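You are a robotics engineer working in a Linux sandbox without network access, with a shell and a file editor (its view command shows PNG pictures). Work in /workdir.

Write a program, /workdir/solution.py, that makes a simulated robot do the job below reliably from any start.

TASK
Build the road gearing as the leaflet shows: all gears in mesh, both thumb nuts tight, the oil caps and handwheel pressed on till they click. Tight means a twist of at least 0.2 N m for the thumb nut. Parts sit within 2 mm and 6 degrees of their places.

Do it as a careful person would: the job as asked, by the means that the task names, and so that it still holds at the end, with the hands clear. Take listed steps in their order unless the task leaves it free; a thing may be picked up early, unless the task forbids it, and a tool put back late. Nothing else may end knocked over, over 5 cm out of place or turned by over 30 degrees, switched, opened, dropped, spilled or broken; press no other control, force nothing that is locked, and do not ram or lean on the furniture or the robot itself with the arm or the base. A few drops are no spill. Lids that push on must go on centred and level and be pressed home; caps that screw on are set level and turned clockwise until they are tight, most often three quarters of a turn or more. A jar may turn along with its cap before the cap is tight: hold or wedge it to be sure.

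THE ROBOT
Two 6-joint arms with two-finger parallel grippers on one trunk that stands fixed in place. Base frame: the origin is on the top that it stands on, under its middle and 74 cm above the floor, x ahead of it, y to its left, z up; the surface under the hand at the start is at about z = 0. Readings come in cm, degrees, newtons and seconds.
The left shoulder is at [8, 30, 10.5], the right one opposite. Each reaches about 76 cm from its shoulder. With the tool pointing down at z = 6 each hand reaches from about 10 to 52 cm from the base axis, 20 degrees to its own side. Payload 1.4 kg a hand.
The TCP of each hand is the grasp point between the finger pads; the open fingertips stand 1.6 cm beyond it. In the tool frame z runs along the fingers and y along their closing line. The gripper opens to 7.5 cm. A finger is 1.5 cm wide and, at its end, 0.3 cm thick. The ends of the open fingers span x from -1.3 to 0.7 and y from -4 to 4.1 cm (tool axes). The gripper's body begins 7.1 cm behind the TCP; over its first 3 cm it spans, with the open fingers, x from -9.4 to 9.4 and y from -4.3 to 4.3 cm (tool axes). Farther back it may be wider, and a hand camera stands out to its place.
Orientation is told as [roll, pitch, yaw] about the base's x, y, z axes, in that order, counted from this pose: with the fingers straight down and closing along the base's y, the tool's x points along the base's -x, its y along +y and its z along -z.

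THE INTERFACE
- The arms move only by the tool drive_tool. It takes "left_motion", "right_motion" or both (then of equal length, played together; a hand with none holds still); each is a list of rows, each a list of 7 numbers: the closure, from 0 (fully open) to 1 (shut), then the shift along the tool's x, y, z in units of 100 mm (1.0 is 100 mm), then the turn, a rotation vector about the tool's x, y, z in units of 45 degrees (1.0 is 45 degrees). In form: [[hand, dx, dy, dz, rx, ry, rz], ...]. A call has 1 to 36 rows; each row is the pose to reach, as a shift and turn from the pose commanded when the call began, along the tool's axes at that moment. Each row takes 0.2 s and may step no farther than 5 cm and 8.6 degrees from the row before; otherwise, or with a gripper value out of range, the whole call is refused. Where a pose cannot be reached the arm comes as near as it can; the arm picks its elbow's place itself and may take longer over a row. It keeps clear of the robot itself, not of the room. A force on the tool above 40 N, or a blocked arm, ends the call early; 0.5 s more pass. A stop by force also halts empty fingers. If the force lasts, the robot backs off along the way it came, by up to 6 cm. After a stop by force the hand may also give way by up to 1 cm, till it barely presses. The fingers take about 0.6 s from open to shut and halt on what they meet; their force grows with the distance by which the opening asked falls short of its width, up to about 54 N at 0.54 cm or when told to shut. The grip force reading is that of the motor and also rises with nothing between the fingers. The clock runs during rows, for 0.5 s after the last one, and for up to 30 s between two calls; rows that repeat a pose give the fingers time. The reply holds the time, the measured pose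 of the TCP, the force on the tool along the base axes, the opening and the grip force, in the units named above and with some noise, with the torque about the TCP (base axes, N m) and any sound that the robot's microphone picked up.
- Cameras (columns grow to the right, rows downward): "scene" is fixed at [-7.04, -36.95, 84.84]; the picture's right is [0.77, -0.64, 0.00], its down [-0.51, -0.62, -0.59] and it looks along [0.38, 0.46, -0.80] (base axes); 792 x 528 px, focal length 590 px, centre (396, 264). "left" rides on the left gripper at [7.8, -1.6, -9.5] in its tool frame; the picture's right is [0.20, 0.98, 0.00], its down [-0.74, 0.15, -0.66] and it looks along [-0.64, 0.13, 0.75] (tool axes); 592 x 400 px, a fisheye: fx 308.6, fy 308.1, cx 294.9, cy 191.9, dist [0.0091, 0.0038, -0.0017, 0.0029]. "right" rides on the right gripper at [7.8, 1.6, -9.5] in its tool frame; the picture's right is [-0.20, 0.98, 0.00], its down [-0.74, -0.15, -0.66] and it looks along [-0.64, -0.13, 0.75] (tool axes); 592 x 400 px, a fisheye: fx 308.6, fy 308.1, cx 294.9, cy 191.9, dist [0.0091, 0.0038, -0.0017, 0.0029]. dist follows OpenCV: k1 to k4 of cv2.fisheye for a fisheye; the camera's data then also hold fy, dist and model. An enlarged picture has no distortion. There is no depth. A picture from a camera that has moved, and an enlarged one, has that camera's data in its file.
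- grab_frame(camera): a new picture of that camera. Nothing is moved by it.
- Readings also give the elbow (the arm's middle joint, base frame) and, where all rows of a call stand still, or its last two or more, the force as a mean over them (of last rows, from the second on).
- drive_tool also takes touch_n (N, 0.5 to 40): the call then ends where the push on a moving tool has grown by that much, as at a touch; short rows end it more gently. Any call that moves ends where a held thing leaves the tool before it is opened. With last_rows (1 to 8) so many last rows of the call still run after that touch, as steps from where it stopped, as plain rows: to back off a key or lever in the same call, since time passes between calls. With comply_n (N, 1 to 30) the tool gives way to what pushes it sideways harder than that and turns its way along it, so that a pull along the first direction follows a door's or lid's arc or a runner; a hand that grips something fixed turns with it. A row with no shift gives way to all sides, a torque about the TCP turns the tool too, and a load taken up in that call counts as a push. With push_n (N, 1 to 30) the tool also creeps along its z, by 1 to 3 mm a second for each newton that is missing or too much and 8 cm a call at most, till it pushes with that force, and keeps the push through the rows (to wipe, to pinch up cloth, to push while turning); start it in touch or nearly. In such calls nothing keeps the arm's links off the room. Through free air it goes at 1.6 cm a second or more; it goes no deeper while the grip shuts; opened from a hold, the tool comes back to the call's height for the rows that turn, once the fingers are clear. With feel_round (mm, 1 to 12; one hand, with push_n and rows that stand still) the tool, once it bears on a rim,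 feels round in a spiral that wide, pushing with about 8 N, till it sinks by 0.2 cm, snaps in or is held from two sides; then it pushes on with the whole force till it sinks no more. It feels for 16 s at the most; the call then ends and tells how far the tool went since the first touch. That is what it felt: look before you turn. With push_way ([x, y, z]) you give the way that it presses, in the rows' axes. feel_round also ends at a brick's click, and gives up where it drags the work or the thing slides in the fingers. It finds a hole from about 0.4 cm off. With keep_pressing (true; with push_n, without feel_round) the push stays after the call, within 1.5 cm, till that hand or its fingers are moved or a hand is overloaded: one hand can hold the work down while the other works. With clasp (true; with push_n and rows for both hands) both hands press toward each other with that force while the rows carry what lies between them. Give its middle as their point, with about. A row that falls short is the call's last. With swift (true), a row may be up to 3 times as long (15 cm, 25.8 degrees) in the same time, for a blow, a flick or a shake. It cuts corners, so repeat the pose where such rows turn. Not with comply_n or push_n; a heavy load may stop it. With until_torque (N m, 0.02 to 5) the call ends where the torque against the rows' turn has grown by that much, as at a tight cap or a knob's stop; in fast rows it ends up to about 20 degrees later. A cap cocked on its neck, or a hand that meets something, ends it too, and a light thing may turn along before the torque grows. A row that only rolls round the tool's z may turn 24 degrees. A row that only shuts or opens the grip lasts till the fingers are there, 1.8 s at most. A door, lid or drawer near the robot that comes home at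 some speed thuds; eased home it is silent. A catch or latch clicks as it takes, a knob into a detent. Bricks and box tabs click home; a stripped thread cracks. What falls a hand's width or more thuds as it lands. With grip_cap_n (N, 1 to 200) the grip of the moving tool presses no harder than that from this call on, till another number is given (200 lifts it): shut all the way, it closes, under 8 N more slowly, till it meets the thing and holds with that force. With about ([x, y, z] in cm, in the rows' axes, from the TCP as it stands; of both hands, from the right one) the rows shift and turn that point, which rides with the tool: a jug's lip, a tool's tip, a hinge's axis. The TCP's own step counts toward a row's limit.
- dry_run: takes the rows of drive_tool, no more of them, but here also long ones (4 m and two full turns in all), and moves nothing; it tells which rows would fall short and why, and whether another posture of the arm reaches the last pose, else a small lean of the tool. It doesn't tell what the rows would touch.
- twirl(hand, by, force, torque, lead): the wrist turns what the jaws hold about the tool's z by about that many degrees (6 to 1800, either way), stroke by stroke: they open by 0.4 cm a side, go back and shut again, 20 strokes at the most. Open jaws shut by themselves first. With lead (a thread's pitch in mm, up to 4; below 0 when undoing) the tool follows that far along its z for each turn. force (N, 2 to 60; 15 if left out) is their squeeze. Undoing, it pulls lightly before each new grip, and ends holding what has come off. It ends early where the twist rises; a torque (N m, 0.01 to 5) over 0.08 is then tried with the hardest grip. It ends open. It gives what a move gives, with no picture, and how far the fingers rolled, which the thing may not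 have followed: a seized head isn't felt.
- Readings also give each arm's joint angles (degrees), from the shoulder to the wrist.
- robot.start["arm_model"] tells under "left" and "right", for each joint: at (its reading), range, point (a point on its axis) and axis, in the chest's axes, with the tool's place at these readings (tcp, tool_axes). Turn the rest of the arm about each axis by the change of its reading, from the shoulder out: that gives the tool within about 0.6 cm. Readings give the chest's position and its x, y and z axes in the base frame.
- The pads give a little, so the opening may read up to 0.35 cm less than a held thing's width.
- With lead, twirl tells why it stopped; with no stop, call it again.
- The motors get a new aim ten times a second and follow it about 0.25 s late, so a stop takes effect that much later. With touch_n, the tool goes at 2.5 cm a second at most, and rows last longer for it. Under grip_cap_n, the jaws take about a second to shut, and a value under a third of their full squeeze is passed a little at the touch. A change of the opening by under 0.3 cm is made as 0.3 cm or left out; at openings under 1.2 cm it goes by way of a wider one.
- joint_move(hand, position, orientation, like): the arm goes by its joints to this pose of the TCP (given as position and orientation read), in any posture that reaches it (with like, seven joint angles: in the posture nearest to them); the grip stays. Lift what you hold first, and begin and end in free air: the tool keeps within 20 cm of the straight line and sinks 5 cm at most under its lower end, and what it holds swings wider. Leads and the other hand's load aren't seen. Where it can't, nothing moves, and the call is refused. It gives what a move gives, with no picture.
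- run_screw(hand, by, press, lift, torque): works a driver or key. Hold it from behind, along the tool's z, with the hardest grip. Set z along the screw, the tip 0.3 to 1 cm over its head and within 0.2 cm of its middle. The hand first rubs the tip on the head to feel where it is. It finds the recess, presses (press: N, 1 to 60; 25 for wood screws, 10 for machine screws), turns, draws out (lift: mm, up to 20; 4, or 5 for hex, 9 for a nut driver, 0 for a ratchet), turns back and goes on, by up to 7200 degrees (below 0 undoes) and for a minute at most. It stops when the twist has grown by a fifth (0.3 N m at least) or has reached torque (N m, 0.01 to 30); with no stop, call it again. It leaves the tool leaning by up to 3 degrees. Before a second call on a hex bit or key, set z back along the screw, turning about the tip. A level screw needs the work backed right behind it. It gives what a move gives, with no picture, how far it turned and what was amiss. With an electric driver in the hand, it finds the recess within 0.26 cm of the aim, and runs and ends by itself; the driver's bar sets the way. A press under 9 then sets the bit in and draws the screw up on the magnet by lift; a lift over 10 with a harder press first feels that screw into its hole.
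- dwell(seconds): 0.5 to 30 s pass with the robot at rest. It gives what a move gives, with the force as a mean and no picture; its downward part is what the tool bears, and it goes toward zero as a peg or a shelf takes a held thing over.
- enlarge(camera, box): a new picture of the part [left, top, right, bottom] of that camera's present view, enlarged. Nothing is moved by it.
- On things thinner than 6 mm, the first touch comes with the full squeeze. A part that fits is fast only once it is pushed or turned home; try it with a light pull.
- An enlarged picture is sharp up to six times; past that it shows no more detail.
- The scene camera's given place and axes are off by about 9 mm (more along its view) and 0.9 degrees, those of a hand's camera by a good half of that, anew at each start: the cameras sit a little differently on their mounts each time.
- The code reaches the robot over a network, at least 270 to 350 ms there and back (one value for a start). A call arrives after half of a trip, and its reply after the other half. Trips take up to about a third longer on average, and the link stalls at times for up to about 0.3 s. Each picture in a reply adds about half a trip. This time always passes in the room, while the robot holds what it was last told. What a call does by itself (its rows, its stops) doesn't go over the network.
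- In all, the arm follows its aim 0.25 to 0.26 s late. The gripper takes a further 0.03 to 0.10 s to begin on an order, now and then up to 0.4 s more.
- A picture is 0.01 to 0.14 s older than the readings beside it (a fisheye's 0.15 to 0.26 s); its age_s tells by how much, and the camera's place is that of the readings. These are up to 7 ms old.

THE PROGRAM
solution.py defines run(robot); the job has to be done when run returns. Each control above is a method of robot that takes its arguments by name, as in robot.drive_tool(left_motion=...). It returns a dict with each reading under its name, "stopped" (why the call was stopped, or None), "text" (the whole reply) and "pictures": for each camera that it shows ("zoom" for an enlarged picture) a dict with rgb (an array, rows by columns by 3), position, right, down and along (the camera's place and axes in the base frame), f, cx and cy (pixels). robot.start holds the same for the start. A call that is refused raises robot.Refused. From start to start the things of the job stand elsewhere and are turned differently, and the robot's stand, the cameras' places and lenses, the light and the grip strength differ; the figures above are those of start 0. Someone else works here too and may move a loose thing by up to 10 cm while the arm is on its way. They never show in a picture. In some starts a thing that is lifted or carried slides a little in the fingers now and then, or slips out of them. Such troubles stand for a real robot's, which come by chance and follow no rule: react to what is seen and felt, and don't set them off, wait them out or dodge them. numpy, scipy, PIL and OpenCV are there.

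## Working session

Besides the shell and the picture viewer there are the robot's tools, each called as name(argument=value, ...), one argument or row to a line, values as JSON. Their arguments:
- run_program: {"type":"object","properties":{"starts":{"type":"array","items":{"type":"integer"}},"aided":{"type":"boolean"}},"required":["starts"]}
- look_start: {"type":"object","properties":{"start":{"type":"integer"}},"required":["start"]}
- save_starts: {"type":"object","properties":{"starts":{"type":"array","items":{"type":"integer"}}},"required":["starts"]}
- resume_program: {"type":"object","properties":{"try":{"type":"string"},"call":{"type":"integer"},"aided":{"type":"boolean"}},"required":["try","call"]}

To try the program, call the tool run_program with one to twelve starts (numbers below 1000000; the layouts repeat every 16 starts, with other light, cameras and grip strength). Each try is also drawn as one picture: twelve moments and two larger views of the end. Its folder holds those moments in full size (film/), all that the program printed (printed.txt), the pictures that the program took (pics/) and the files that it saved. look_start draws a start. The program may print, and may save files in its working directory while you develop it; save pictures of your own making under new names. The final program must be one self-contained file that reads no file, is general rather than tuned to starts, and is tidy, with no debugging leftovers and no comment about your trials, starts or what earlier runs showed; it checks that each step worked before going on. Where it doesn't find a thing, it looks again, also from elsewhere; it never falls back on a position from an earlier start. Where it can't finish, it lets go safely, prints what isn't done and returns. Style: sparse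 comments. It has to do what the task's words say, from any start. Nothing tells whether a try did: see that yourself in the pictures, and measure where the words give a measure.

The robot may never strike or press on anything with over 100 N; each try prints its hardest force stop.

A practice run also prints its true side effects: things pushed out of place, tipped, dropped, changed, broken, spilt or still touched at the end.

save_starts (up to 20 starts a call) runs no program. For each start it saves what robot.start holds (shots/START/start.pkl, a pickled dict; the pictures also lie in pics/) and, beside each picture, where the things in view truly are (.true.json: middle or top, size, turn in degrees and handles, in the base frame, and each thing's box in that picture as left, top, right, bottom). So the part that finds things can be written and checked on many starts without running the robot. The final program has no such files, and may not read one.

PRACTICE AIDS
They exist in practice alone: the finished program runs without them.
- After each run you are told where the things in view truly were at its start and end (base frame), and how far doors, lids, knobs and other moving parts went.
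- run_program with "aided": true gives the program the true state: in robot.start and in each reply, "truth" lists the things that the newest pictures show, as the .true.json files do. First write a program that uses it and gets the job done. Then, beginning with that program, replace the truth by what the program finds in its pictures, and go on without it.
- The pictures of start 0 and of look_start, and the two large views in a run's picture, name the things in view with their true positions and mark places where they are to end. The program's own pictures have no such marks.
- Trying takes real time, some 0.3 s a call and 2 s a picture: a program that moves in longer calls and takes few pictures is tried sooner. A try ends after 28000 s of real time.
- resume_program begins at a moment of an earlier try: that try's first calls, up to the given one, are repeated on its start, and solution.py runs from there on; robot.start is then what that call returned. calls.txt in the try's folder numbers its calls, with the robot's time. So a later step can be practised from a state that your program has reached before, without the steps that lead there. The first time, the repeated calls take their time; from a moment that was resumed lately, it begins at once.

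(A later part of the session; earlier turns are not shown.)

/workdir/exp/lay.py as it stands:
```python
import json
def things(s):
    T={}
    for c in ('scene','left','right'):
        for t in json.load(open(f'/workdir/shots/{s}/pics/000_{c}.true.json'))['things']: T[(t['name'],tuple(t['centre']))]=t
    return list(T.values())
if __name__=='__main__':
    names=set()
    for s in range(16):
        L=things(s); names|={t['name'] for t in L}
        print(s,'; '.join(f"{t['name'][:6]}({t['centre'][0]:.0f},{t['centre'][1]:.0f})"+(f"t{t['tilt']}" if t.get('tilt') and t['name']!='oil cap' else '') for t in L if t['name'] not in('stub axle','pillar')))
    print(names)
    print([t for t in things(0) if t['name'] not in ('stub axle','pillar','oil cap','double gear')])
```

```bash
cd /workdir && sed -n 271,540p src/60_hands.py
```

```text
    R = spin(EZ, yaw) @ spin(EX, roll) @ spin(EY, pitch) @ DOWN
    poses = pose(R, point) @ pose(p=-PAD - np.stack([0.3 * s[:, 3] * ~endwise, 0 * yaw, 0.2 + 0.2 * s[:, 4]], 1))
    holds = inv(poses) @ pose(spin(EZ, askew), point) @ pose(p=-point) @ T
    openings = np.round((widths + spare + 1.1 * np.abs(askew)) * 5) / 5
    costs = (pitch / (35 * DEG)) ** 2 + 4 * np.abs(roll) + 2 * np.abs(askew) + endwise + np.abs(s[:, 3]) * 0.5 + 0.7 * s[:, 4]
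    for opening in np.unique(openings):
        some, hand = np.flatnonzero(openings == opening), balls(opening)
        costs[some[(kind.solid.at(T).distance(apply(poses[some], hand[:, :3]), 4.0) - hand[:, 3]).min(1) < 0.03]] = np.inf
    return (a[costs < np.inf] for a in (poses, holds, widths, openings, costs))


def cheapest(plans):
    return min(filter(None, plans), key=lambda plan: plan.cost, default=None)


def best_plan(part, takes, puts):
    """The cheapest grasp that one of the takes shares with a put of the same arm, or None."""
    grasps, plans = grasps_of(part.kind), []
    for take, put in itertools.product(takes, puts):
        cost = take.cost + put.cost + grasps.cost
        k = cost.argmin()
        if take.arm is put.arm and cost[k] < np.inf:
            plans.append(Plan(take.arm, part, take.T, put.T, grasps.width[k], take.poses[k], put.poses[k], cost[k],
                              inv(grasps.G[k]), grasps.width[k] + take.spare + 0.1))
    return cheapest(plans)


class Hands(Lookout):
    """Takes parts, carries them and puts them down."""

    def takes(self, part, solid):
        for spare in (1.1, 0.6):
            ways = [way_to_hold(arm, part.kind, T, solid, self.way_out(part), spare)
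                    for arm in self.arms for T in equivalents(part.kind, part.T)]
            ways = [way for way in ways if way.cost.min() < np.inf]
            if ways:
                break
        return ways

    def way_out(self, part):
        """How far a part must be lifted to come free."""
        on_pin = part.kind not in (AXLE, PINION) and BED.distance(part.centre * [1, 1, 0] + 3 * EZ) < 0.3
        return max(3.0, 11.2 - part.T[2, 3]) if on_pin else 3.0

    def spare_places(self, part):
        """Poses for a part on the bare table, the roomy ones near the bed first."""
        kind, step = part.kind, 12
        known = self.furniture + self.things(part) + sum(map(stand_solid, self.arms), self.fence)
        P = self.cells[::step, ::step][swell(self.bare, -4 * min(kind.extent + 0.5, 4))[::step, ::step]]
        if kind is BRIDGE:
            turns = yaws(45, 360)
        else:
            sets = postures(kind)[kind is CAP:2 if lies(kind, part.T) else 1] or postures(kind)[:1]
            turns = np.concatenate([poses[::max(len(poses) // 9, 1)] for poses in sets])
        poses = (pose(p=P)[:, None] @ turns).reshape(-1, 4, 4)
        space = known.distance(apply(poses, kind.skin[::3]), 5.0).min(1)
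        cost = norm(poses[:, :2, 3]) / 6 - space + 2 * scatter(len(poses))[:, 0]
        poses = list(poses[space > 2.0][np.argsort(cost[space > 2.0])])
        if kind is BRIDGE and self.rest is not None and norm(part.centre - self.rest[:3, 3] - 1.6 * EZ) > 0.6:
            rests = self.rest @ yaws(180, 360) @ pose(p=1.2 * EZ)
            poses = [T for T in rests if self.things(part).distance(apply(T, kind.skin)).min() > 0.5] + poses
        return poses

    def relay(self, part, takes, onward):
        """The best plan to put a part down elsewhere; onward tells what it costs to go on from there."""
        solid, found = self.solid(part), []
        for T in self.spare_places(part)[:120]:
            rest = onward(T)
            if rest < np.inf:
                plan = best_plan(part, takes, [way_to_hold(w.arm, part.kind, T, solid, 3.0, 0.8, w.cost < np.inf) for w in takes])
                if plan:
                    plan.cost = 0.5 * plan.cost + rest + 3
                    found.append(plan)
            if len(found) == 6:
                break
        return cheapest(found)

    def resting_place(self, arm, part, hold, gap, onward=lambda T: 0):
        """A spare place for a part that is held so, and the tool's pose there."""
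        solid, found = self.solid(part), []
        for goal in self.spare_places(part)[:120]:
            poses = goal @ (np.eye(4)[None] if part.kind is BRIDGE else SPINS) @ inv(hold)
            poses = poses[(np.abs(poses[:, 2, 1]) < 0.4) & (poses[:, 2, 2] < 0.1)]
            cost = reach_costs(arm, poses, solid, np.full(len(poses), min(gap + 0.8, FULL_GAP)), (0.0, 3.5)) + 2 * poses[:, 2, 2]
            if cost.min(initial=np.inf) < np.inf:
                found.append((0.5 * cost.min() + min(onward(goal), 30), goal, poses[cost.argmin()]))
            if sum(f[0] < 20 for f in found) == 6:
                break
        return min(found, key=lambda f: f[0])[1:] if found else (None, None)

    def rescue(self, part, give, onward=lambda T: 0, without=None):
        """A plan that takes a part from an awkward place by any grasp at all, give nearer to other things than usual."""
        kind, plans = part.kind, []
        T = equivalents(kind, part.T)[0]
        poses, holds, widths, openings, costs = odd_grasps(kind, T, 0.7 - give)
        lift, solid = hover_lift(kind, T, poses, self.way_out(part) - 1), self.solid(part, without).widened(-give)
        for arm in self.arms:
            cost = costs + 2 * reach_costs(arm, poses, solid, openings, (0.0, lift, lift / 2))
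            k = cost.argmin()
            if cost[k] < np.inf:
                goal, place = self.resting_place(arm, part, holds[k], widths[k], onward)
                plans += [] if goal is None else [Plan(arm, part, T, goal, widths[k], poses[k], place, cost[k], holds[k], openings[k])]
        return cheapest(plans)

    def unblock(self, part, give):
        """A plan that moves away a loose neighbour which keeps the fingers from a part, or None."""
        def gap_to(other, T=None):
            return other.kind.solid.at(other.T if T is None else T).distance(part.centre, 12.0)
        for other in sorted((p for p in self.parts if p is not part and not p.seat and gap_to(p) < 7), key=gap_to):
            if self.takes(part, self.solid(part, other)) or part.kind is not BRIDGE and self.rescue(part, give, without=other):
                def onward(T):
                    return 0 if gap_to(other, T) > 8 else np.inf
                plan = self.relay(other, self.takes(other, self.solid(other)), onward)
                if plan:
                    return plan
        return None

    def plan(self, parts, seat):
        """The next move that brings one of the parts toward the seat, or None."""
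        kind, takes, puts = seat.kind, {}, {}
        for part in parts:
            solid = self.solid(part)
            takes[part] = self.takes(part, solid)
            puts[part] = [way_to_hold(arm, kind, seat.T, solid, seat.entry - seat.z + 1.5, 0.8, grasps_of(kind).pitch > -50) for arm in self.arms]

        def onward(part, T):
            plan = best_plan(part, [way_to_hold(w.arm, kind, T, self.solid(part), 3.0, 1.1, w.cost < np.inf) for w in puts[part]], puts[part])
            return plan.cost if plan else np.inf
        best = cheapest(best_plan(part, takes[part], puts[part]) for part in parts)
        if best:
            best.seat = seat
            if best.cost < 8 or best.part.moves >= 2:
                return best
        for part in sorted(filter(takes.get, parts), key=lambda p: p.moves):
            best = cheapest((best, self.relay(part, takes[part], functools.partial(onward, part))))
            if best:
                return best
        for give, part in itertools.product((0.0, 0.15, 0.3), parts):
            best = kind is not BRIDGE and self.rescue(part, give, functools.partial(onward, part)) or self.unblock(part, give)
            if best:
                log('RESCUE', give, best.part.kind.name, 'opening', best.opening, 'width', best.width)
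                return best
        return None

    def fetch(self, plan):
        """Takes the part as planned. False if a closer look calls for a new plan."""
        arm, part, kind = plan.arm, plan.part, plan.part.kind
        lift = hover_lift(kind, part.T, plan.pick, self.way_out(part) - 1) * EZ
        while arm.slack(arm.inverse(shifted(plan.pick, lift + 0.5 * EZ))) > 3 * DEG and lift[2] < self.way_out(part):
            lift = lift + 0.5 * EZ
        arm.opening = min(plan.opening, FULL_GAP)
        self.go(arm, arm.inverse(shifted(plan.pick, lift)))
        known = part.sure
        self.recheck(arm, part)
        pick = carried_over(kind, plan.start, part.T, plan.pick)
        if part.kind is not kind or not known and norm(pick[:3, 3] - plan.pick[:3, 3]) > 0.7:
            return False
        arm.settle(shifted(pick, lift * 0.8), PAD, 0.15, 2)
        for touch in (9, 13):
            arm.move(pick, pace=1.0, touch_n=touch)
            if norm(arm.T[:3, 3] - pick[:3, 3]) < 0.18:
                break
        log('  descent', arm.T[:3, 3] - pick[:3, 3], 'F', arm.get('contact_force'))
        if norm(arm.T[:3, 3] - pick[:3, 3]) < 0.5:
            arm.grip(0, 200 if kind is BRIDGE else 30)
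        log('  gap', arm.gap, 'of', plan.width, 'force', arm.get('finger_force'), arm.get('contact_force'))
        if abs(arm.gap - plan.width + 0.1) > 0.38:
            arm.grip(plan.opening)
            arm.move(shifted(arm.T, lift), free=False)
            self.forget(part)
            raise Trouble(f'the fingers missed the {kind.name}')
        # The closing fingers centre the part between them.
        arm.load, arm.held_gap, arm.hold = part, arm.gap, inv(arm.T) @ pick @ plan.hold
        arm.hold[1, 3] -= (inv(arm.T) @ pick)[1, 3]
        if kind.wheels:
            arm.hold = arm.hold @ pose(spin(EZ, heading((inv(arm.T @ arm.hold) @ part.T)[:3, 0])))
        part.moves += 1
        arm.move(shifted(pick, lift), free=False)
        return True

    def study_hold(self, arm):
        """Measures how the load sits in the fingers."""
        part, kind = arm.load, arm.load.kind
        view = self.close_view(arm, kind, arm.T @ arm.hold, 1.2)
        tool, best = view.T @ inv(arm.mount()), None
        for slack in (1.0, 3.0):
            fit = locate(view, kind, tool @ arm.hold, slack * np.array([0.4, 0.1, 0.4, 0.02, 0.08, 0.02]),
                         slack * np.array([0.15, 0.06, 0.12, 0.012, 0.05, 0.012]), self.blocker(view, part), tool[:3, :3], int(700 * slack))
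            best = fit if best is None or fit.score > best.score + 0.05 else best
            if best.score > 0.45:
                break
        note('hold', view, kind, best)
        log('  hold', best.score, 'foot', (inv(tool) @ best.T)[:3, 3] - arm.hold[:3, 3], 'turn', rotvec((inv(tool) @ best.T @ inv(arm.hold))[:3, :3]) / DEG)
        if best.score > 0.22:
            arm.hold = inv(tool) @ best.T

    def aimed(self, arm, T, like, mate=None):
        """The tool pose near like that holds the load at T; mate is the heading wanted for one of its teeth."""
        kind, held = arm.load.kind, like @ arm.hold
        if kind is BRIDGE:
            return T @ inv(arm.hold)
        R = aligning(held[:3, 2], T[:3, 2]) @ held[:3, :3]
        if mate is not None:
            R = spin(EZ, wrap(mate - heading(R[:, 0]), 2 * np.pi / kind.wheels[0][0])) @ R
        return pose(R, T[:3, 3]) @ inv(arm.hold)

    def lower(self, arm, T, within, touches=(7, 10, 12)):
        """Lowers the load till the tool is at T or it bears on something. Gives the height that is left."""
        for k, touch in enumerate(touches):
            arm.move(shifted(T, -(0.25 + 0.3 * k) * EZ), pace=0.5, touch_n=touch, free=False, rest=2)
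            left = ((arm.T - T) @ arm.hold)[2, 3]
            log('  lower', ((arm.T - T) @ arm.hold)[:3, 3], 'F', arm.get('contact_force'), 'M', arm.get('moment'))
            if left < within:
                break
        return left

    def wiggle(self, arm, T, radius):
        """Rubs the load round in a spiral, turning it to and fro, while the tool aims at T."""
        a, foot = np.linspace(0, 1, 60), (T @ arm.hold)[:3, 3]
        size = radius * np.sin(np.pi * a) ** 0.5
        poses = turned(T, foot, EZ, size * np.sin(6 * np.pi * a) / max(arm.load.kind.extent, 3))
        arm.trace(np.concatenate([[arm.T], shifted(poses, size[:, None] * ring(4 * np.pi * a))]), pace=0.25, free=False)

    def rise(self, arm):
        """Lifts the hand and its load straight up till they are clear."""
        poses = shifted(arm.T, np.arange(0, 10, 0.5)[:, None] * EZ)
        Q = arm.inverse(poses @ inv(arm.fix))
        Q = Q[np.cumprod(arm.slack(Q) > DEG) > 0]
        best = np.minimum(room(arm, Q, self.solid(), arm.gap, True), 1.0).argmax() if len(Q) else 0
        if best:
            arm.move(poses[best], pace=1.0, free=False)

    def open_wide(self, arm):
        solid = self.solid()
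        arm.grip(next((gap for gap in (FULL_GAP, 6.0, 4.5) if room(arm, arm.q[None], solid, gap)[0] > 0.3), arm.opening))

    def let_go(self, arm, T, lift=3.0):
        """Opens the fingers from the load, which is taken to stay at T, and lifts them clear."""
        part, arm.load = arm.load, None
        part.T = T
        arm.command = arm.command @ twist(0.6 * untwist(inv(arm.command) @ arm.reading()))
        arm.drive([arm.command] * 2)
        arm.grip(arm.gap + 1.0)
        arm.move(shifted(arm.T, hover_lift(part.kind, T, arm.T, lift) * EZ), pace=1.0, free=False)

    def set_down(self, arm, goal, like):
        part = arm.load
        self.go(arm, arm.inverse(shifted(like, hover_lift(part.kind, goal, like, 3.0) * EZ)))
        self.study_hold(arm)
        T = self.aimed(arm, goal, like)
        arm.settle(shifted(T, 0.9 * EZ), PAD, 0.2, 2)
        self.lower(arm, T, 0.05, (5, 7))
        part.sure = False
        self.let_go(arm, shifted(goal, ((arm.T - T) @ arm.hold)[:3, 3] * [1, 1, 0]))

    def put_away(self, arm):
        """Frees a hand of its load on some spare place."""
        goal, place = self.resting_place(arm, arm.load, arm.hold, arm.gap)
        if goal is None:
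            raise Trouble(f'there is no place for the {arm.load.kind.name}')
        self.set_down(arm, goal, place)
```

```bash
cd /workdir && cat src/70_job.py; cat exp/devlib.py exp/full.py mk
```

```text
# ---------------------------------------------------------------- the job

THREAD_START, THREAD_LEAD, TIGHT = 9.3, 0.125, 0.3
FINGERTIP = np.array([0.03, 0.0, TIP])


def leaflet_seats():
    """The seats in the leaflet's order."""
    return ([Seat(PINION, BUSH_Y[0], 2.06, 3.6)] + [Seat(AXLE, y, 2.0, 3.6) for y in BUSH_Y[1:]]
            + [Seat(SHORT, BUSH_Y[2], 3.6, 8.5), Seat(TALL, BUSH_Y[3], 3.6, 8.5)]
            + [Seat(kind, y, z, 8.5) for kind, y, z in zip((DOUBLE, DOUBLE, FINAL), BUSH_Y[1:], (3.6, 4.6, 5.6))]
            + [Seat(PILLAR, y, 2.6, STUD_TOP) for y in STUD_Y] + [Seat(BRIDGE, 0.0, 7.8, 10.15)]
            + [Seat(NUT, y, THREAD_START, STUD_TOP) for y in STUD_Y]
            + [Seat(WHEEL, BUSH_Y[0], 9.3, 10.2)] + [Seat(CAP, y, 8.73, 9.28) for y in BUSH_Y[1:]])


def about_seat(seat, G, turn, z):
    """Tool poses for the grasp G on a seat's part, turned and at the height z."""
    return pose(spin(EZ, turn), np.multiply.outer(z, EZ) + seat.y * EY) @ G


class Job(Hands):
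    """Builds the gearing seat by seat."""

    def __init__(self, robot):
        super().__init__(robot)
        self.seats, self.tooth = leaflet_seats(), 0.0

    def loose(self, kind):
        return [p for p in self.parts if p.kind is kind and not p.seat]

    def complete(self, seat):
        troubles = 0
        for _ in range(30):
            try:
                if seat.part is None:
                    self.advance(seat)
                elif seat.kind is NUT:
                    self.screw(seat)
                elif seat.kind in (WHEEL, CAP):
                    self.press(seat)
                else:
                    seat.done = True
            except (Trouble, ValueError, self.robot.Refused) as why:
                log('TROUBLE', why, '' if isinstance(why, Trouble) else traceback.format_exc())
                troubles += 1
                self.recover(seat)
                if troubles == 8:
                    raise Trouble(str(why)) from why
            if seat.done:
                for arm in self.arms:
                    arm.shunned.clear()
                return
        raise Trouble(f'the {seat.kind.name} could not be brought to its place')

    def advance(self, seat):
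        """Makes one move toward filling a seat."""
        kind, parts = seat.kind, self.loose(seat.kind)
        unsure = [p for p in parts if lies(kind, p.T) and not p.sure]
        if not parts and kind not in self.missing():
            for double in self.loose(RIVAL[kind]):
                if not self.loose(kind):
                    double.sure = False
                    self.inspect(double)
        elif not parts:
            self.search(kind, self.last_seen.get(kind))
            if kind in self.missing():
                raise Trouble(f'the {kind.name} is not to be found')
        elif unsure:
            self.inspect(unsure[0])
        else:
            plan = self.plan(parts, seat)
            if plan is None:
                self.forget(parts[0])
                raise Trouble(f'there is no way to take the {kind.name}')
            log('MOUNT' if plan.seat else 'RELAY', plan.part.kind.name, seat.y, plan.arm.name, 'cost', plan.cost, 'from', plan.part.centre, 'to', plan.goal[:3, 3], 'slant', np.arccos(-np.array([plan.pick[2, 2], plan.place[2, 2]]).clip(-1, 1)) / DEG, 't', self.robot.t)
            if not self.fetch(plan):
                return
            if plan.seat:
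                self.insert(plan)
            else:
                self.set_down(plan.arm, plan.goal, plan.place)

    def insert(self, plan):
        """Puts the load into its seat."""
        arm, part, seat, like = plan.arm, plan.part, plan.seat, plan.place
        kind, up = seat.kind, seat.entry - seat.z
        points = [[0, y, 0] for y in STUD_Y] if kind is BRIDGE else [[0, 0, 0]]
        mate = (12 * (-np.pi / 2 - self.tooth) - np.pi) / 28 + np.pi / 2 if kind in (DOUBLE, FINAL) else None
        if kind is NUT:
            G = inv(seat.T) @ like
            start, end = self.stroke(arm, seat, G, (0.0, up + 1.5))
            like = about_seat(seat, G, start, seat.z)
        self.go(arm, arm.inverse(shifted(like, (up + 1.5) * EZ)))
        arm.clicked = False
        for attempt in range(4):
            self.sight(arm)
            self.study_hold(arm)
            T = self.aimed(arm, seat.T, like, mate)
            if not room(arm, arm.inverse(T)[None], self.solid(), arm.gap)[0] > -0.35:
                raise Trouble(f'the {kind.name} has shifted too far in the fingers')
            if kind is BRIDGE or attempt:
                arm.settle(shifted(T, (up + 0.7) * EZ), apply(arm.hold, points), 0.1, 2)
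                self.sight(arm)
            arm.settle(shifted(T, (up + 0.45) * EZ), apply(arm.hold, points))
            log('  at', apply(arm.T @ arm.hold, points) - apply(seat.T, points))
            if self.start_thread(arm, seat, T, start - end, attempt) if kind is NUT else self.engage(arm, T, up, attempt):
                break
            arm.move(shifted(T, (up + 1.0) * EZ), pace=1.0, free=False)
        else:
            raise Trouble(f'the {kind.name} does not go on')
        self.let_go(arm, seat.T @ pose(spin(EZ, heading((arm.T @ arm.hold)[:3, 0]))), up + 1.5)
        self.confirm(arm, seat, part)
        seat.done = arm.clicked and kind in (WHEEL, CAP)

    def engage(self, arm, T, up, attempt):
        """Lowers the load into its seat, wiggling it where it catches. True if it got there."""
        within = min(0.55 * up, 0.42)
        left = self.lower(arm, T, within)
        for radius in (0.25 + 0.05 * attempt, 0.35 + 0.05 * attempt):
            if left > within:
                self.wiggle(arm, shifted(T, (left - 0.35) * EZ), radius)
                left = self.lower(arm, T, within)
        return left <= within

    def confirm(self, arm, seat, part):
        """Looks whether a part sits in its seat. One that doesn't counts as loose again."""
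        kind, seat.part, part.seat = seat.kind, None, None
        for again in (False, True):
            if again:
                arm = self.stand_over(part.centre, 24 if kind is BRIDGE else 16, shun=(arm.T @ arm.mount())[:3, 3])
            self.open_wide(arm)
            self.sight(arm)
            view = self.close_view(arm, kind, part.T, 1.5)
            blocked = self.blocker(view, part)
            fit = locate(view, kind, part.T, [0.2, 0.2, 1.0 if again else 0.6, 0, 0, 0], [0.08, 0.08, 0.5, 0.04, 0.04, 0.003], blocked)
            off, tilt = fit.T[:3, 3] - seat.T[:3, 3], angle_between(fit.T[:3, 2], EZ)
            note('placed', view, kind, fit)
            log('  placed', off, 'tilt', tilt / DEG, fit.score)
            if fit.score > 0.3 and norm(off[:2]) < 0.35 and (-0.9 if kind is NUT else -0.4) < off[2] < 0.35 and tilt * max(kind.extent, 4) < 0.45:
                break
        else:
            part.T, part.sure = fit.T, False
            if fit.score <= 0.3:
                self.forget(part)
            raise Trouble(f'the {kind.name} is not in its place')
        seat.part, part.seat = part, seat
        part.T = seat.T if kind is BRIDGE else seat.T @ pose(spin(EZ, heading(fit.T[:3, 0])), (kind is NUT) * off[2] * EZ)
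        if kind in (PINION, DOUBLE):
            self.tooth = heading(fit.T[:3, 0]) + (tooth_phase(view, fit.T, kind, kind.wheels[1], blocked)[0] if kind is DOUBLE else 0)
        return arm, fit.T

    def stroke(self, arm, seat, G, lifts):
        """The turns between which an arm can go farthest round a nut with the grasp G, clockwise."""
        turns = around(72)
        poses = about_seat(seat, G, turns, np.full(72, seat.z - 0.7 * (seat.part is not None)))
        free = reach_costs(arm, poses, self.solid(seat.part), np.full(72, 3.7), lifts) < np.inf
        steady = np.abs(np.diff(arm.inverse(poses), axis=0, append=arm.inverse(poses[:1]))).max(1) < 20 * DEG
        runs = [np.cumprod(np.roll(free & np.roll(free, -1) & steady, -k)).sum() for k in range(72)]
        if not max(runs):
            raise Trouble(f'the {arm.name} hand cannot turn the {seat.kind.name}')
        return turns[np.argmax(runs)] + min(max(runs), 48) * turns[1], turns[np.argmax(runs)]

    def start_thread(self, arm, seat, T, by, attempt):
        """Sets the nut on its stud and turns it. True if the thread then holds against a light pull."""
        G = inv(seat.T) @ T
        self.lower(arm, T, 0.0, (5,))
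        if attempt:
            self.wiggle(arm, shifted(arm.T, -0.3 * EZ), 0.15 + 0.05 * attempt)
        z = (arm.T @ arm.hold)[2, 3]
        arm.trace(about_seat(seat, G, np.linspace(0, -by, 100), np.full(100, min(z, seat.z + 0.1) - 0.3)), pace=2, free=False, rest=2)
        before = arm.T
        arm.move(shifted(before, 0.8 * EZ), pace=0.4, free=False, rest=2)
        risen = (arm.T - before)[2, 3]
        log('  thread', z, (before @ arm.hold)[:3, 3] - seat.T[:3, 3], 'risen', risen, arm.get('contact_force'))
        if risen < 0.3:
            arm.move(before, pace=0.4, free=False)
        else:
            arm.trace(about_seat(seat, G, np.linspace(-by, 0, 100), np.full(100, seat.entry + 0.8)), pace=2)
        return risen < 0.3

    def screw(self, seat):
        """Runs a nut down its stud stroke by stroke, and tightens it."""
        part, grasps, options = seat.part, grasps_of(NUT), []
        for arm, k in itertools.product(self.arms, np.flatnonzero((np.abs(grasps.pitch) <= 24) & (grasps.cost == 0))):
            with contextlib.suppress(Trouble):
                start, end = self.stroke(arm, seat, grasps.G[k], (0.0, 0.7, 3.5))
                options.append((start - end - abs(grasps.pitch[k]) * 2 * DEG, arm, grasps.G[k], start, end))
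        if not options:
            raise Trouble('no hand can turn the thumb nut')
        _, arm, G, start, end = max(options, key=lambda o: o[0])
        log('SCREW', arm.name, (start - end) / DEG, 'slant', np.arccos(min(-G[2, 2], 1)) / DEG, 't', self.robot.t)
        arm.opening = 3.7
        self.go(arm, arm.inverse(about_seat(seat, G, (start + end) / 2, part.T[2, 3] + 2.8)))
        self.sight(arm)

        def swing(a, b, z, pace=2, **options):
            stopped = arm.trace(about_seat(seat, G, np.linspace(a, b, 100), np.full(100, z)), pace, **options)
            return stopped, b + wrap(heading((arm.T @ inv(G))[:3, 0]) - b + 2.5) - 2.5 + 0 * a
        z, turn = part.T[2, 3], (start + end) / 2
        arm.move(about_seat(seat, G, turn, z), pace=1.0, touch_n=8)
        for _ in range(int(12 * 2 * np.pi / (start - end))):
            swing(turn, start, z)
            arm.grip(0, 30)
            if abs(arm.gap - NUT.width(1)) > 0.4:
                break
            stopped = arm.trace(about_seat(seat, G, np.linspace(start, end, 100), np.full(100, z - 0.15)), 2, free=False, until_torque=0.15, rest=2)
            turn = (start + end) / 2 + wrap(heading((arm.T @ inv(G))[:3, 0]) - (start + end) / 2)
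            z = max(z - THREAD_LEAD * (start - turn) / (2 * np.pi), 8.6)
            log('  stroke', (start - turn) / DEG, z, (arm.T @ inv(G))[:3, 3] - [0, seat.y, 0], 'F', arm.get('contact_force'), 'M', arm.get('moment'))
            arm.grip(3.7)
            if stopped and self.tighten(arm, seat, G, turn, (start + end) / 2 + 15 * DEG, z):
                seat.done = True
                break
            turn = (start + end) / 2 + wrap(heading((arm.T @ inv(G))[:3, 0]) - (start + end) / 2)
        arm.grip(3.7)
        arm.move(shifted(arm.T, 3 * EZ), pace=1.0, free=False)
        part.T, tight, seat.done = pose(p=[0, seat.y, z]), seat.done, False
        self.confirm(arm, seat, part)
        seat.done = tight and part.T[2, 3] < 8.85

    def tighten(self, arm, seat, G, turn, start, z):
        """Twists a nut with the hardest grip. True if it takes the torque of a tight one."""
        def swing(a, b, pace, **options):
            arm.trace(about_seat(seat, G, np.linspace(a, b, 60), np.full(60, z)), pace, **options)
        swing(turn, start, 2)
        arm.grip(0, 200)
        peak = 0.0
        for turn in start - 4 * DEG * np.arange(1, 9):
            swing(turn + 4 * DEG, turn, 0.3, free=False, rest=3)
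            peak = max(peak, arm.get('moment')[2])
            log('  tighten', arm.get('moment'), arm.get('finger_force'))
            if peak > TIGHT + 0.07:
                break
        swing(turn, turn + 2 * DEG, 0.3, free=False)
        arm.grip(3.7)
        return peak > TIGHT

    def press(self, seat):
        """Pushes a part home with the fingertips, harder and harder till it clicks."""
        part, options = seat.part, []
        A = grid(around(24), np.arange(-12, 13, 6) * DEG, np.array([-8, 0, 8]) * DEG)
        R = spin(EZ, A[:, 0]) @ spin(EY, A[:, 1]) @ spin(EX, A[:, 2]) @ DOWN
        poses = pose(R, apply(seat.T, seat.kind.height * EZ) - R @ FINGERTIP)
        for arm in self.arms:
            cost = reach_costs(arm, poses, self.solid(part), np.full(len(R), 0.5), (0.0, 2.5))
            for k in np.flatnonzero(cost < np.inf):
                q = arm.inverse(poses[k])
                strain = arm.strain(q, FINGERTIP, -30 * EZ)
                if arm.slack(q + strain) > 3 * DEG:
                    options.append((cost[k] + (norm(strain) + norm(A[k, 1:]) ** 2 / (8 * DEG)) / (8 * DEG), arm, poses[k]))
        if not options:
            raise Trouble(f'no hand can press on the {seat.kind.name}')
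        cost, arm, T = min(options, key=lambda o: o[0])
        log('PRESS', seat.kind.name, arm.name, cost, 't', self.robot.t)
        arm.opening = 3.0
        self.go(arm, arm.inverse(shifted(T, 2.5 * EZ)))
        self.sight(arm)
        arm.grip(0.5, 60)
        arm.settle(shifted(T, 0.5 * EZ), FINGERTIP)
        arm.move(shifted(T, -0.2 * EZ), pace=0.3, free=False, rest=2)
        q, arm.clicked = arm.read_joints(arm.command), False
        for force in range(4, 37, 4):
            stopped = arm.lean(q, FINGERTIP, [force - 3, force - 2, force - 1, force, force, force])
            off = apply(arm.T, FINGERTIP) - apply(T, FINGERTIP)
            log('  lean', force, off, arm.get('contact_force'), arm.clicked)
            if stopped or arm.clicked or norm(off[:2]) > 0.5:
                break
        if not stopped:
            arm.lean(q, FINGERTIP, np.linspace(force, 0, 8))
        arm.move(shifted(T, 2.5 * EZ), free=False)
        seat.presses += force == 36
        self.confirm(arm, seat, part)
        seat.done = arm.clicked or seat.presses == 2

    def recover(self, seat):
        """Gets the hands free and clear after a step that went wrong."""
        for arm in self.arms:
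            with contextlib.suppress(Trouble, ValueError, self.robot.Refused):
                part, arm.load = arm.load, None
                if part:
                    arm.grip(0)
                    part.T = arm.T @ arm.hold
                if part and arm.gap > arm.held_gap - 0.5:
                    arm.load = part
                elif arm.opening == 0:
                    arm.grip(arm.gap + 1.2)
                self.rise(arm)
                if arm.load:
                    self.put_away(arm)
                elif part and part.kind is seat.kind and norm(part.T[:2, 3] - seat.T[:2, 3]) < 1:
                    part.T = seat.T
                    self.confirm(arm, seat, part)
                elif part:
                    self.forget(part)

    def build(self):
        try:
            if self.cells is None:
                self.survey()
            for seat in self.seats:
                if not seat.done:
                    self.complete(seat)
        except (Trouble, ValueError, self.robot.Refused) as why:
            log('FAILED', traceback.format_exc())
            print(f'Stopped, as {why}. Not done:', ', '.join(seat.kind.name for seat in self.seats if not seat.done))
        for arm in self.arms:
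            with contextlib.suppress(Trouble, ValueError, self.robot.Refused):
                self.park(arm)


def run(robot):
    Job(robot).build()
import pickle, time, os, traceback, signal, threading
BORN, LAST, LIMIT = time.time(), [time.time()], [4500]
class Overdue(BaseException): pass
def watchdog(*a):
    if time.time() - LAST[0] > 400 or time.time() - BORN > LIMIT[0]:
        log('WATCHDOG', ''.join(traceback.format_stack(a[1])[-8:])); save(); os._exit(3)
def guard():
    try: signal.signal(signal.SIGALRM, watchdog); signal.setitimer(signal.ITIMER_REAL, 10, 10)
    except ValueError:
        import sys; me = threading.get_ident()
        def loop():
            while True: time.sleep(10); watchdog(0, sys._current_frames()[me])
        threading.Thread(target=loop, daemon=True).start()
LOG, JOB = [], [None]
def log(*a):
    if a[0] == 'TROUBLE': a = (*a, [f'{f.name}:{f.lineno}' for f in traceback.extract_tb(a[1].__traceback__)][1:])
    with open('log.txt', 'a') as f: print(*[(np.round(np.asarray(x, float), 2) + 0).tolist() if isinstance(x, (np.ndarray, float, np.floating)) or isinstance(x, list) and x and isinstance(x[0], float) else x for x in a], file=f)
def note(tag, v, kind=None, fit=None):
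    if tag in ('identify',): return
    job = JOB[0]; arm = v.arm; d = dict(tag=tag, f=v.f, c=v.c, k=v.k, T=v.T, read=v.read, q=getattr(v, 'q', None), kind=kind and kind.name, fit=fit and fit.T, score=fit and fit.score, call=job and job.robot.n)
    same = next((e for e in LOG[-8:] if e.get('id') == id(v) and e['sum'] == float(v.img[::9, ::9].sum())), None)
    d.update(id=id(v), sum=float(v.img[::9, ::9].sum()), rgb=same['rgb'] if same else cv2.imencode('.jpg', v.img.astype(np.uint8), [1, 95, cv2.IMWRITE_JPEG_SAMPLING_FACTOR, cv2.IMWRITE_JPEG_SAMPLING_FACTOR_444])[1])
    if arm: d.update(h=arm.name, gap=arm.gap, tool=arm.T, mount=arm.mount(), lens=arm.lens, hold=arm.hold, load=arm.load and arm.load.kind.name)
    if job: d.update(parts=[(p.kind.name, p.T, bool(p.seat)) for p in job.parts])
    LOG.append(d)
    if tag != 'guess': log('   #%d' % (len(LOG) - 1), tag)
def save():
    pickle.dump(LOG, open('log.pkl', 'wb'))
class Counted:
    def __init__(self, robot, n=0): guard(); self.r, self.n, self.start, self.Refused, self.t, self.last = robot, n, robot.start, robot.Refused, 0, None
    def __getattr__(self, name):
        f = getattr(self.r, name)
        def call(**k):
            self.n += 1; LAST[0] = time.time(); out = f(**k); LAST[0] = time.time(); self.t = out.get('t', self.t); self.last = out
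            if out.get('heard'): log('   HEARD', out['heard'], 'call', self.n)
            return out
        return call
KINDS_BY_NAME = {k.name: k for k in KIT}
class Pk(pickle.Pickler):
    def persistent_id(self, o):
        if isinstance(o, Counted): return 'robot'
        if isinstance(o, (Turned, Bridge)): return 'kind:' + o.name
        if isinstance(o, type) and globals().get(o.__name__) is o: return 'cls:' + o.__name__
        if isinstance(o, np.ndarray) and o.ndim == 3 and o.size > 500000: return 'cells' if o.dtype == float else 'img:%d:%d' % o.shape[:2]
def checkpoint(job, name):
    for a in job.arms: a.reply = {k: v for k, v in a.reply.items() if k != 'pictures'}
    job.calls = job.robot.n
    Pk(open(f'state_{name}.pkl', 'wb')).dump(job); log('CHECKPOINT', name, 'call', job.robot.n, 't', job.robot.t, 'real', round(time.time() - BORN))
def restore(robot, path):
    class Up(pickle.Unpickler):
        def persistent_load(self, p):
            if p == 'cells': m = np.arange(-256, 257) * .25; return np.stack([*np.meshgrid(m, m), np.zeros((513, 513))], -1)
            if p[:4] == 'img:': return np.zeros((*map(int, p.split(':')[1:]), 3), np.float32)
            return robot if p == 'robot' else KINDS_BY_NAME[p[5:]] if p[:5] == 'kind:' else globals()[p[4:]]
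    return Up(open(path, 'rb')).load()
def inventory(job): log('PARTS', [(p.kind.name, p.centre.round(1).tolist(), 'lies' if lies(p.kind, p.T) else '') for p in job.parts if not p.seat], 'missing', [k.name for k in job.missing()])
_complete = Job.complete
def complete(self, seat):
    k = self.seats.index(seat); checkpoint(self, k)
    if k == 0: inventory(self)
    _complete(self, seat)
Job.complete = complete
def run(robot):
    robot = Counted(robot)
    try:
        if robot.start.get('t', 0) > 5:
            job = restore(robot, open('/workdir/resume.txt').read().strip()); robot.n = job.calls
            robot.start = dict(pickle.load(open(os.path.dirname(open('/workdir/resume.txt').read().strip()) + '/start.pkl', 'rb')))
            pickle.dump(robot.start, open('start.pkl', 'wb'))
        else:
            job = Job(robot); pickle.dump({k: v for k, v in robot.start.items()}, open('start.pkl', 'wb'))
        JOB[0] = job
        job.build(); checkpoint(job, 'end')
        log('END', 'ALL DONE' if all(s.done for s in job.seats) else 'NOT DONE', 't', robot.t, 'calls', robot.n)
    except Exception: log(traceback.format_exc())
    save()
#!/bin/bash
cd /workdir; cat src/[0-9]*.py exp/devlib.py "$@" > solution.py; python3 -m py_compile solution.py
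```

```bash
cd /workdir && ./mk exp/full.py && cat exp/g6.py && cat exp/t1.py && ls exp runs
```

```text
from g5 import *
import g5
LP=ROOT[:,None,:3,3]+limb_points(Q)
P0=dict(base=[0,0,3,7.5,2,1.5], l1=[1.2,-.7,.5,3.4,.6,2.3], up=[0,14,.8,.8,12,3.6], mast=[.9,-.26,3.0,5.3,5,10,3.5],
  fing=[[-.05,.1,.9,.6],[-2.4,.4,-1.9,.8],[0,.7,-2.5,.7],[-4.8,.9,-4.2,1.1],[-.3,1,-5.7,1.5],[-8.2,1.5,-6.2,1]],
  body=[[-7.8,3,-7.9,1.1],[-.8,3,-7.9,1.2],[-7.2,1,-8.4,2.4],[-4.4,.9,-9,3],[-5,0,-17,3.4]],
  cam=[[8.4,1.0,-11,.8],[8.6,2.3,-11,.8]], limb=[3.5,3.5,3.5])
keys=list(P0); sizes=[np.size(P0[k]) for k in keys]; x0=np.concatenate([np.ravel(P0[k]) for k in keys]).astype(float)
def un(x): return {k:v.reshape(np.shape(P0[k])) for k,v in zip(keys,np.split(x,np.cumsum(sizes)[:-1]))}
TL=np.einsum('nij,nkj->nki',inv(T)[:,:3,:3],LP[:,2:])+inv(T)[:,None,:3,3]
def dists(x):
    p=un(x); n=len(Q); B=[]
    for s in(-1,1):
        f=np.tile(p['fing'],(n,1,1)); f[...,1]=s*(f[...,1]+GAP[:,None]/2); B+=[f,np.tile(p['body']*[1,s,1,1],(n,1,1))]
    c=np.tile(p['cam'],(n,1,1)); c[...,1]*=SIDE[:,None]; l=p['limb']
    B=np.concatenate(B+[c,np.dstack([TL,np.tile([l[0],l[0],l[1],l[1],l[1],l[2],l[2],l[2]],(n,1))])],1); X,r=B[...,:3],B[...,3]
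    ap=lambda M:X@np.swapaxes(M[:,:3,:3],1,2)+M[:,None,:3,3]
    out=[]
    for k,f in enumerate(F):
        far=np.where((np.arange(B.shape[1])>=B.shape[1]-8)&(k==0),20,0)
        b=p['base']; out.append(rbox(ap(f['base']),[b[0],0,0],[b[2],b[3],b[4]+b[1]],b[5])-r+far)
        b=p['l1']; out.append(rbox(ap(f['l1']),[b[0],0,b[1]],b[2:5],b[5])-r+far)
        b=p['up']; out.append(rbox(ap(f['up']),[b[0],0,b[1]],b[2:5],b[5])-r+far)
    W=ap(T); m=p['mast']
    rad=norm(W[...,:2]-[m[0],0])
    out.append(np.minimum(corner_distance(rad-m[3],W[...,2]-m[4]),norm(W[...,:2]-np.stack([m[0]+m[1]*np.maximum(W[...,2]-m[5],0),0*rad],-1))-m[2])-r)
    return np.stack(out,1)
def res(x,k=.15):
    d=dists(x).reshape(len(Q),-1); m=d.min(1); d=m-k*np.log(np.exp(-(d-m[:,None])/k).sum(1)) if k else m
    return np.concatenate([np.where(FREE,np.minimum(d,0),d),.5*(x-x0)])
if __name__=='__main__':
    x=x0
    for k,fs in((.2,1),(.03,.6)):
        x=least_squares(lambda x:res(x,k),x,loss='soft_l1',f_scale=fs,max_nfev=14).x
        e=res(x,0)[:len(Q)]; print(np.percentile(e[~FREE],[.5,2,16,50,84,98,99.5]),'free',np.percentile(e[FREE],[.5,2,10]),flush=True)
    for k,v in un(x).items(): print(k,v.round(2).tolist())
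    d=dists(x); a=d.min(2).argmin(1); b=d.min(1).argmin(1)
    for k in range(7):
        s=(a==k)&~FREE
        if s.sum(): print(k,s.sum(),np.percentile(e[s],[2,16,50,84,98]),(WHY[s]=='body').mean())
    print(np.bincount(b[~FREE]))
    for i in np.argsort(-e)[:14]: print(MODE[i],WHY[i],e[i].round(1),a[i],b[i],Q[i]/DEG,T[i,:3,3],d[i].min(1))
    pickle.dump(x,open('/tmp/gx.pkl','wb'))
# mock run of the whole job with vision stubbed out by the truth
import sys,os; from mock import make
from lay import things as _things
D=f'/tmp/mk{os.getpid()}'; os.makedirs(D,exist_ok=True); os.chdir(D)
G=globals(); exec(compile(open('/workdir/solution.py').read(),'/workdir/solution.py','exec'),G)
LIMIT[0]=1e9
def locate(view,kind,T,*a,**k): return Fit(T,None,1,100,.6)
def tooth_phase(*a): return 0,1
Lookout.sight=lambda *a:None
def note(*a): pass
def checkpoint(*a): pass
def truth(s):
    L=_things(s); y0=max(t['centre'][1] for t in L if t['name']=='pillar')+21.95 if sum(t['name']=='pillar' for t in L)==2 else {5:4.4}.get(s,-.6 if s in(4,6,9,11,14,15) else 9.4)
    y0={5:4.4}.get(s,-.6 if s in(4,6,9,11,14,15) else 9.4); out=[]
    extra=pickle.load(open(f'/workdir/runs/016_start{s}/scene.pkl','rb'))['views'][0]['reply']['truth'] if os.path.exists(f'/workdir/runs/016_start{s}') else []
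    for t in L+extra:
        k=KINDS_BY_NAME[t['name']]; c=np.add(t['centre'],[-25.5,-y0-.05,0])
        if k in(AXLE,PILLAR) or any(p.kind is k and norm(c-p.centre)<1.2 for p in out): continue
        if k is BRIDGE: T=pose(spin(EZ,(t['yaw']+90)*DEG),[c[0],c[1],t['foot_top_z'][0]])
        elif t['tilt']>20: T=pose(spin(EZ,t['yaw']*DEG)@spin(EY,t['tilt']*DEG),c)@pose(p=-k.middle)
        else: T=pose(p=[c[0],c[1],t['foot_top_z'][0]])
        out.append(Part(k,T))
    return out,y0
def survey(self):
    self.parts,y0=truth(S)
    for a in self.arms: a.station=pose(p=[-25.5,-y0,0])
    B=pose(p=[7.5,-25.4,0]); self.rest=pose(p=[11,.45,0])
    self.furniture=BED+BLOCK.solid.at(B)+REST.at(self.rest)+LEAFLET.at(pose(p=[24.5,.6,0]))
    self.parts+=[Part(k,pose(p=p)) for k,f in((AXLE,BLOCK.axles),(PILLAR,BLOCK.pillars)) for p in apply(B,f)]
    if WHEEL in self.missing(): self.parts.append(Part(WHEEL,pose(p=[17,-28.9,2])))
    rng=np.random.default_rng(S)
    for _ in range(200):
        for k in self.missing():
            T=pose(p=[rng.uniform(-15,22),rng.uniform(-38,30),0])@postures(k)[k is CAP][rng.integers(len(postures(k)[k is CAP]))]
            if (self.furniture+self.things()+stand_solid(self.arms[0])+stand_solid(self.arms[1])).distance(apply(T,k.skin)).min()>1.5: self.parts.append(Part(k,T)); log('INVENTED',k.name)
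    m=np.arange(-256,257)*.25; self.cells=np.stack([*np.meshgrid(m,m),np.zeros((513,513))],-1)
    self.bare=self.in_range(self.cells)&((self.furniture+self.things()).distance(self.cells+.1*EZ)>.5)
    self.set_fence(); self.mind_each_other()
    for a in self.arms: a.travel([a.inverse(tool_pose(a.T[:3,3]+[-8,0,3],0,-5*DEG)),self.stance(a)])
Lookout.survey=survey
def search(self,kind,near): raise SystemExit('search '+kind.name)
Lookout.search=search
_grip=Arm.grip
def grip(self,opening,squeeze=None):
    R=self.robot.r; R.width[self.name]=0
    if opening==0: R.width[self.name]=WIDTH[0]-.1
    R.r[self.name+'_moment']=[0,0,.4*(squeeze==200)]
    return _grip(self,opening,squeeze)
Arm.grip=grip; WIDTH=[0]
_f=Hands.fetch
def fetch(self,plan): WIDTH[0]=plan.width; return _f(self,plan)
Hands.fetch=fetch
_st=Job.start_thread
def start_thread(self,*a): _st(self,*a); return True
Job.start_thread=start_thread
_tr=Arm.trace; N=[0]
def atrace(self,*a,**k):
    r=_tr(self,*a,**k)
    if 'until_torque' in k:
        N[0]+=1
        if N[0]%11==0: return 'torque'
    return r
Arm.trace=atrace
_sc=Job.screw
def screw(self,seat): WIDTH[0]=2.72; N[0]=0; _sc(self,seat)
Job.screw=screw
_lean=Arm.lean
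def lean(self,q,p,f): self.clicked=True; return _lean(self,q,p,np.multiply(f,.1))
Arm.lean=lean
_plan=Hands.plan
def plan(self,parts,seat):
    r=_plan(self,parts,seat)
    if r is None:
        Pk(open(f'/tmp/noplan_{S}.pkl','wb')).dump(self)
        for p in parts:
            g=grasps_of(p.kind); so=self.solid(p)
            log('WHY',p.kind.name,p.centre,'axis',p.T[:3,2],'takes',[(w.arm.name,sorted(set(g.pitch[w.cost<np.inf].tolist()))) for w in self.takes(p,so)],'puts',[(a.name,sorted(set(g.pitch[way_to_hold(a,p.kind,seat.T,so,seat.entry-seat.z+1.5,.8).cost<np.inf].tolist()))) for a in self.arms])
    return r
Hands.plan=plan
_fr=find_route
def find_route(arm,goal,solid,margin=1.3):
    r=_fr(arm,goal,solid,margin)
    if r is None:
        E=np.array([arm.q,goal]); log('WHY route',arm.name,E/DEG,arm.forward(goal)[:3,3],'room',room(arm,E,solid,max(arm.gap,arm.opening),True),'own',self_room(arm,E),'slack',arm.slack(E)/DEG)
        Pk(open(f'/tmp/noroute_{S}.pkl','wb')).dump((arm,goal,solid,margin))
    return r
for S in map(int,sys.argv[1:]):
    open('log.txt','w').close(); t=time.time()
    try: run(make(G,S))
    except SystemExit as e: log('EXIT',e)
    os.system(f'cp log.txt /tmp/mock_{S}.txt'); print('== start',S,round(time.time()-t),flush=True)
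    os.system("grep -E -A14 'TROUBLE.*Traceback|^Traceback|WATCHDOG' log.txt | grep -v '^  ' | head -5; grep -E 'RELAY|RESCUE|TROUBLE|EXIT|END|WHY' log.txt | uniq | head -12 | cut -c1-420")
exp:
a1.py
a10.py
a11.py
a12.py
a13.py
a14.py
a15.py
a2.py
a3.py
a4.py
a5.py
a6.py
a7.py
a8.py
a9.py
b1.py
b2.py
b3.py
b4.py
b5.py
ba.py
ba2.py
ba3.py
c1.py
devlib.py
e1.py
e2.py
e3.py
e4.py
e5.py
e6.py
ffit.py
full.py
g0.py
g1.py
g2.py
g3.py
g4.py
g5.py
g6.py
g7.py
k1.py
kfit.py
kfit2.py
lay.py
m1.py
m2.py
m3.py
mock.py
np1.py
nr1.py
prof.py
s1.py
s2.py
s3.py
s4.py
s5.py
s6.py
s7.py
scene_T.pkl
scn.py
t0.py
t1.py
t3.py
t5.py
z1.py

runs:
002_start0
003_start0
004_start0
005_start0
006_start0
007_start0
007_start4
007_start5
007_start7
008_start0
008_start3
008_start8
009_start0
009_start2
009_start4
009_start9
010_start0
010_start5
011_start13
011_start2
011_start3
011_start7
012_start13
012_start2
012_start3
012_start7
013_start3
014_start3
015_start0
015_start1
015_start2
015_start3
015_start4
015_start5
015_start6
015_start7
016_start0
016_start1
016_start10
016_start11
016_start14
016_start15
016_start2
016_start3
016_start4
016_start5
016_start6
016_start7
017_start0
017_start2
017_start3
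017_start7
018_start0
018_start11
018_start13
018_start4
```

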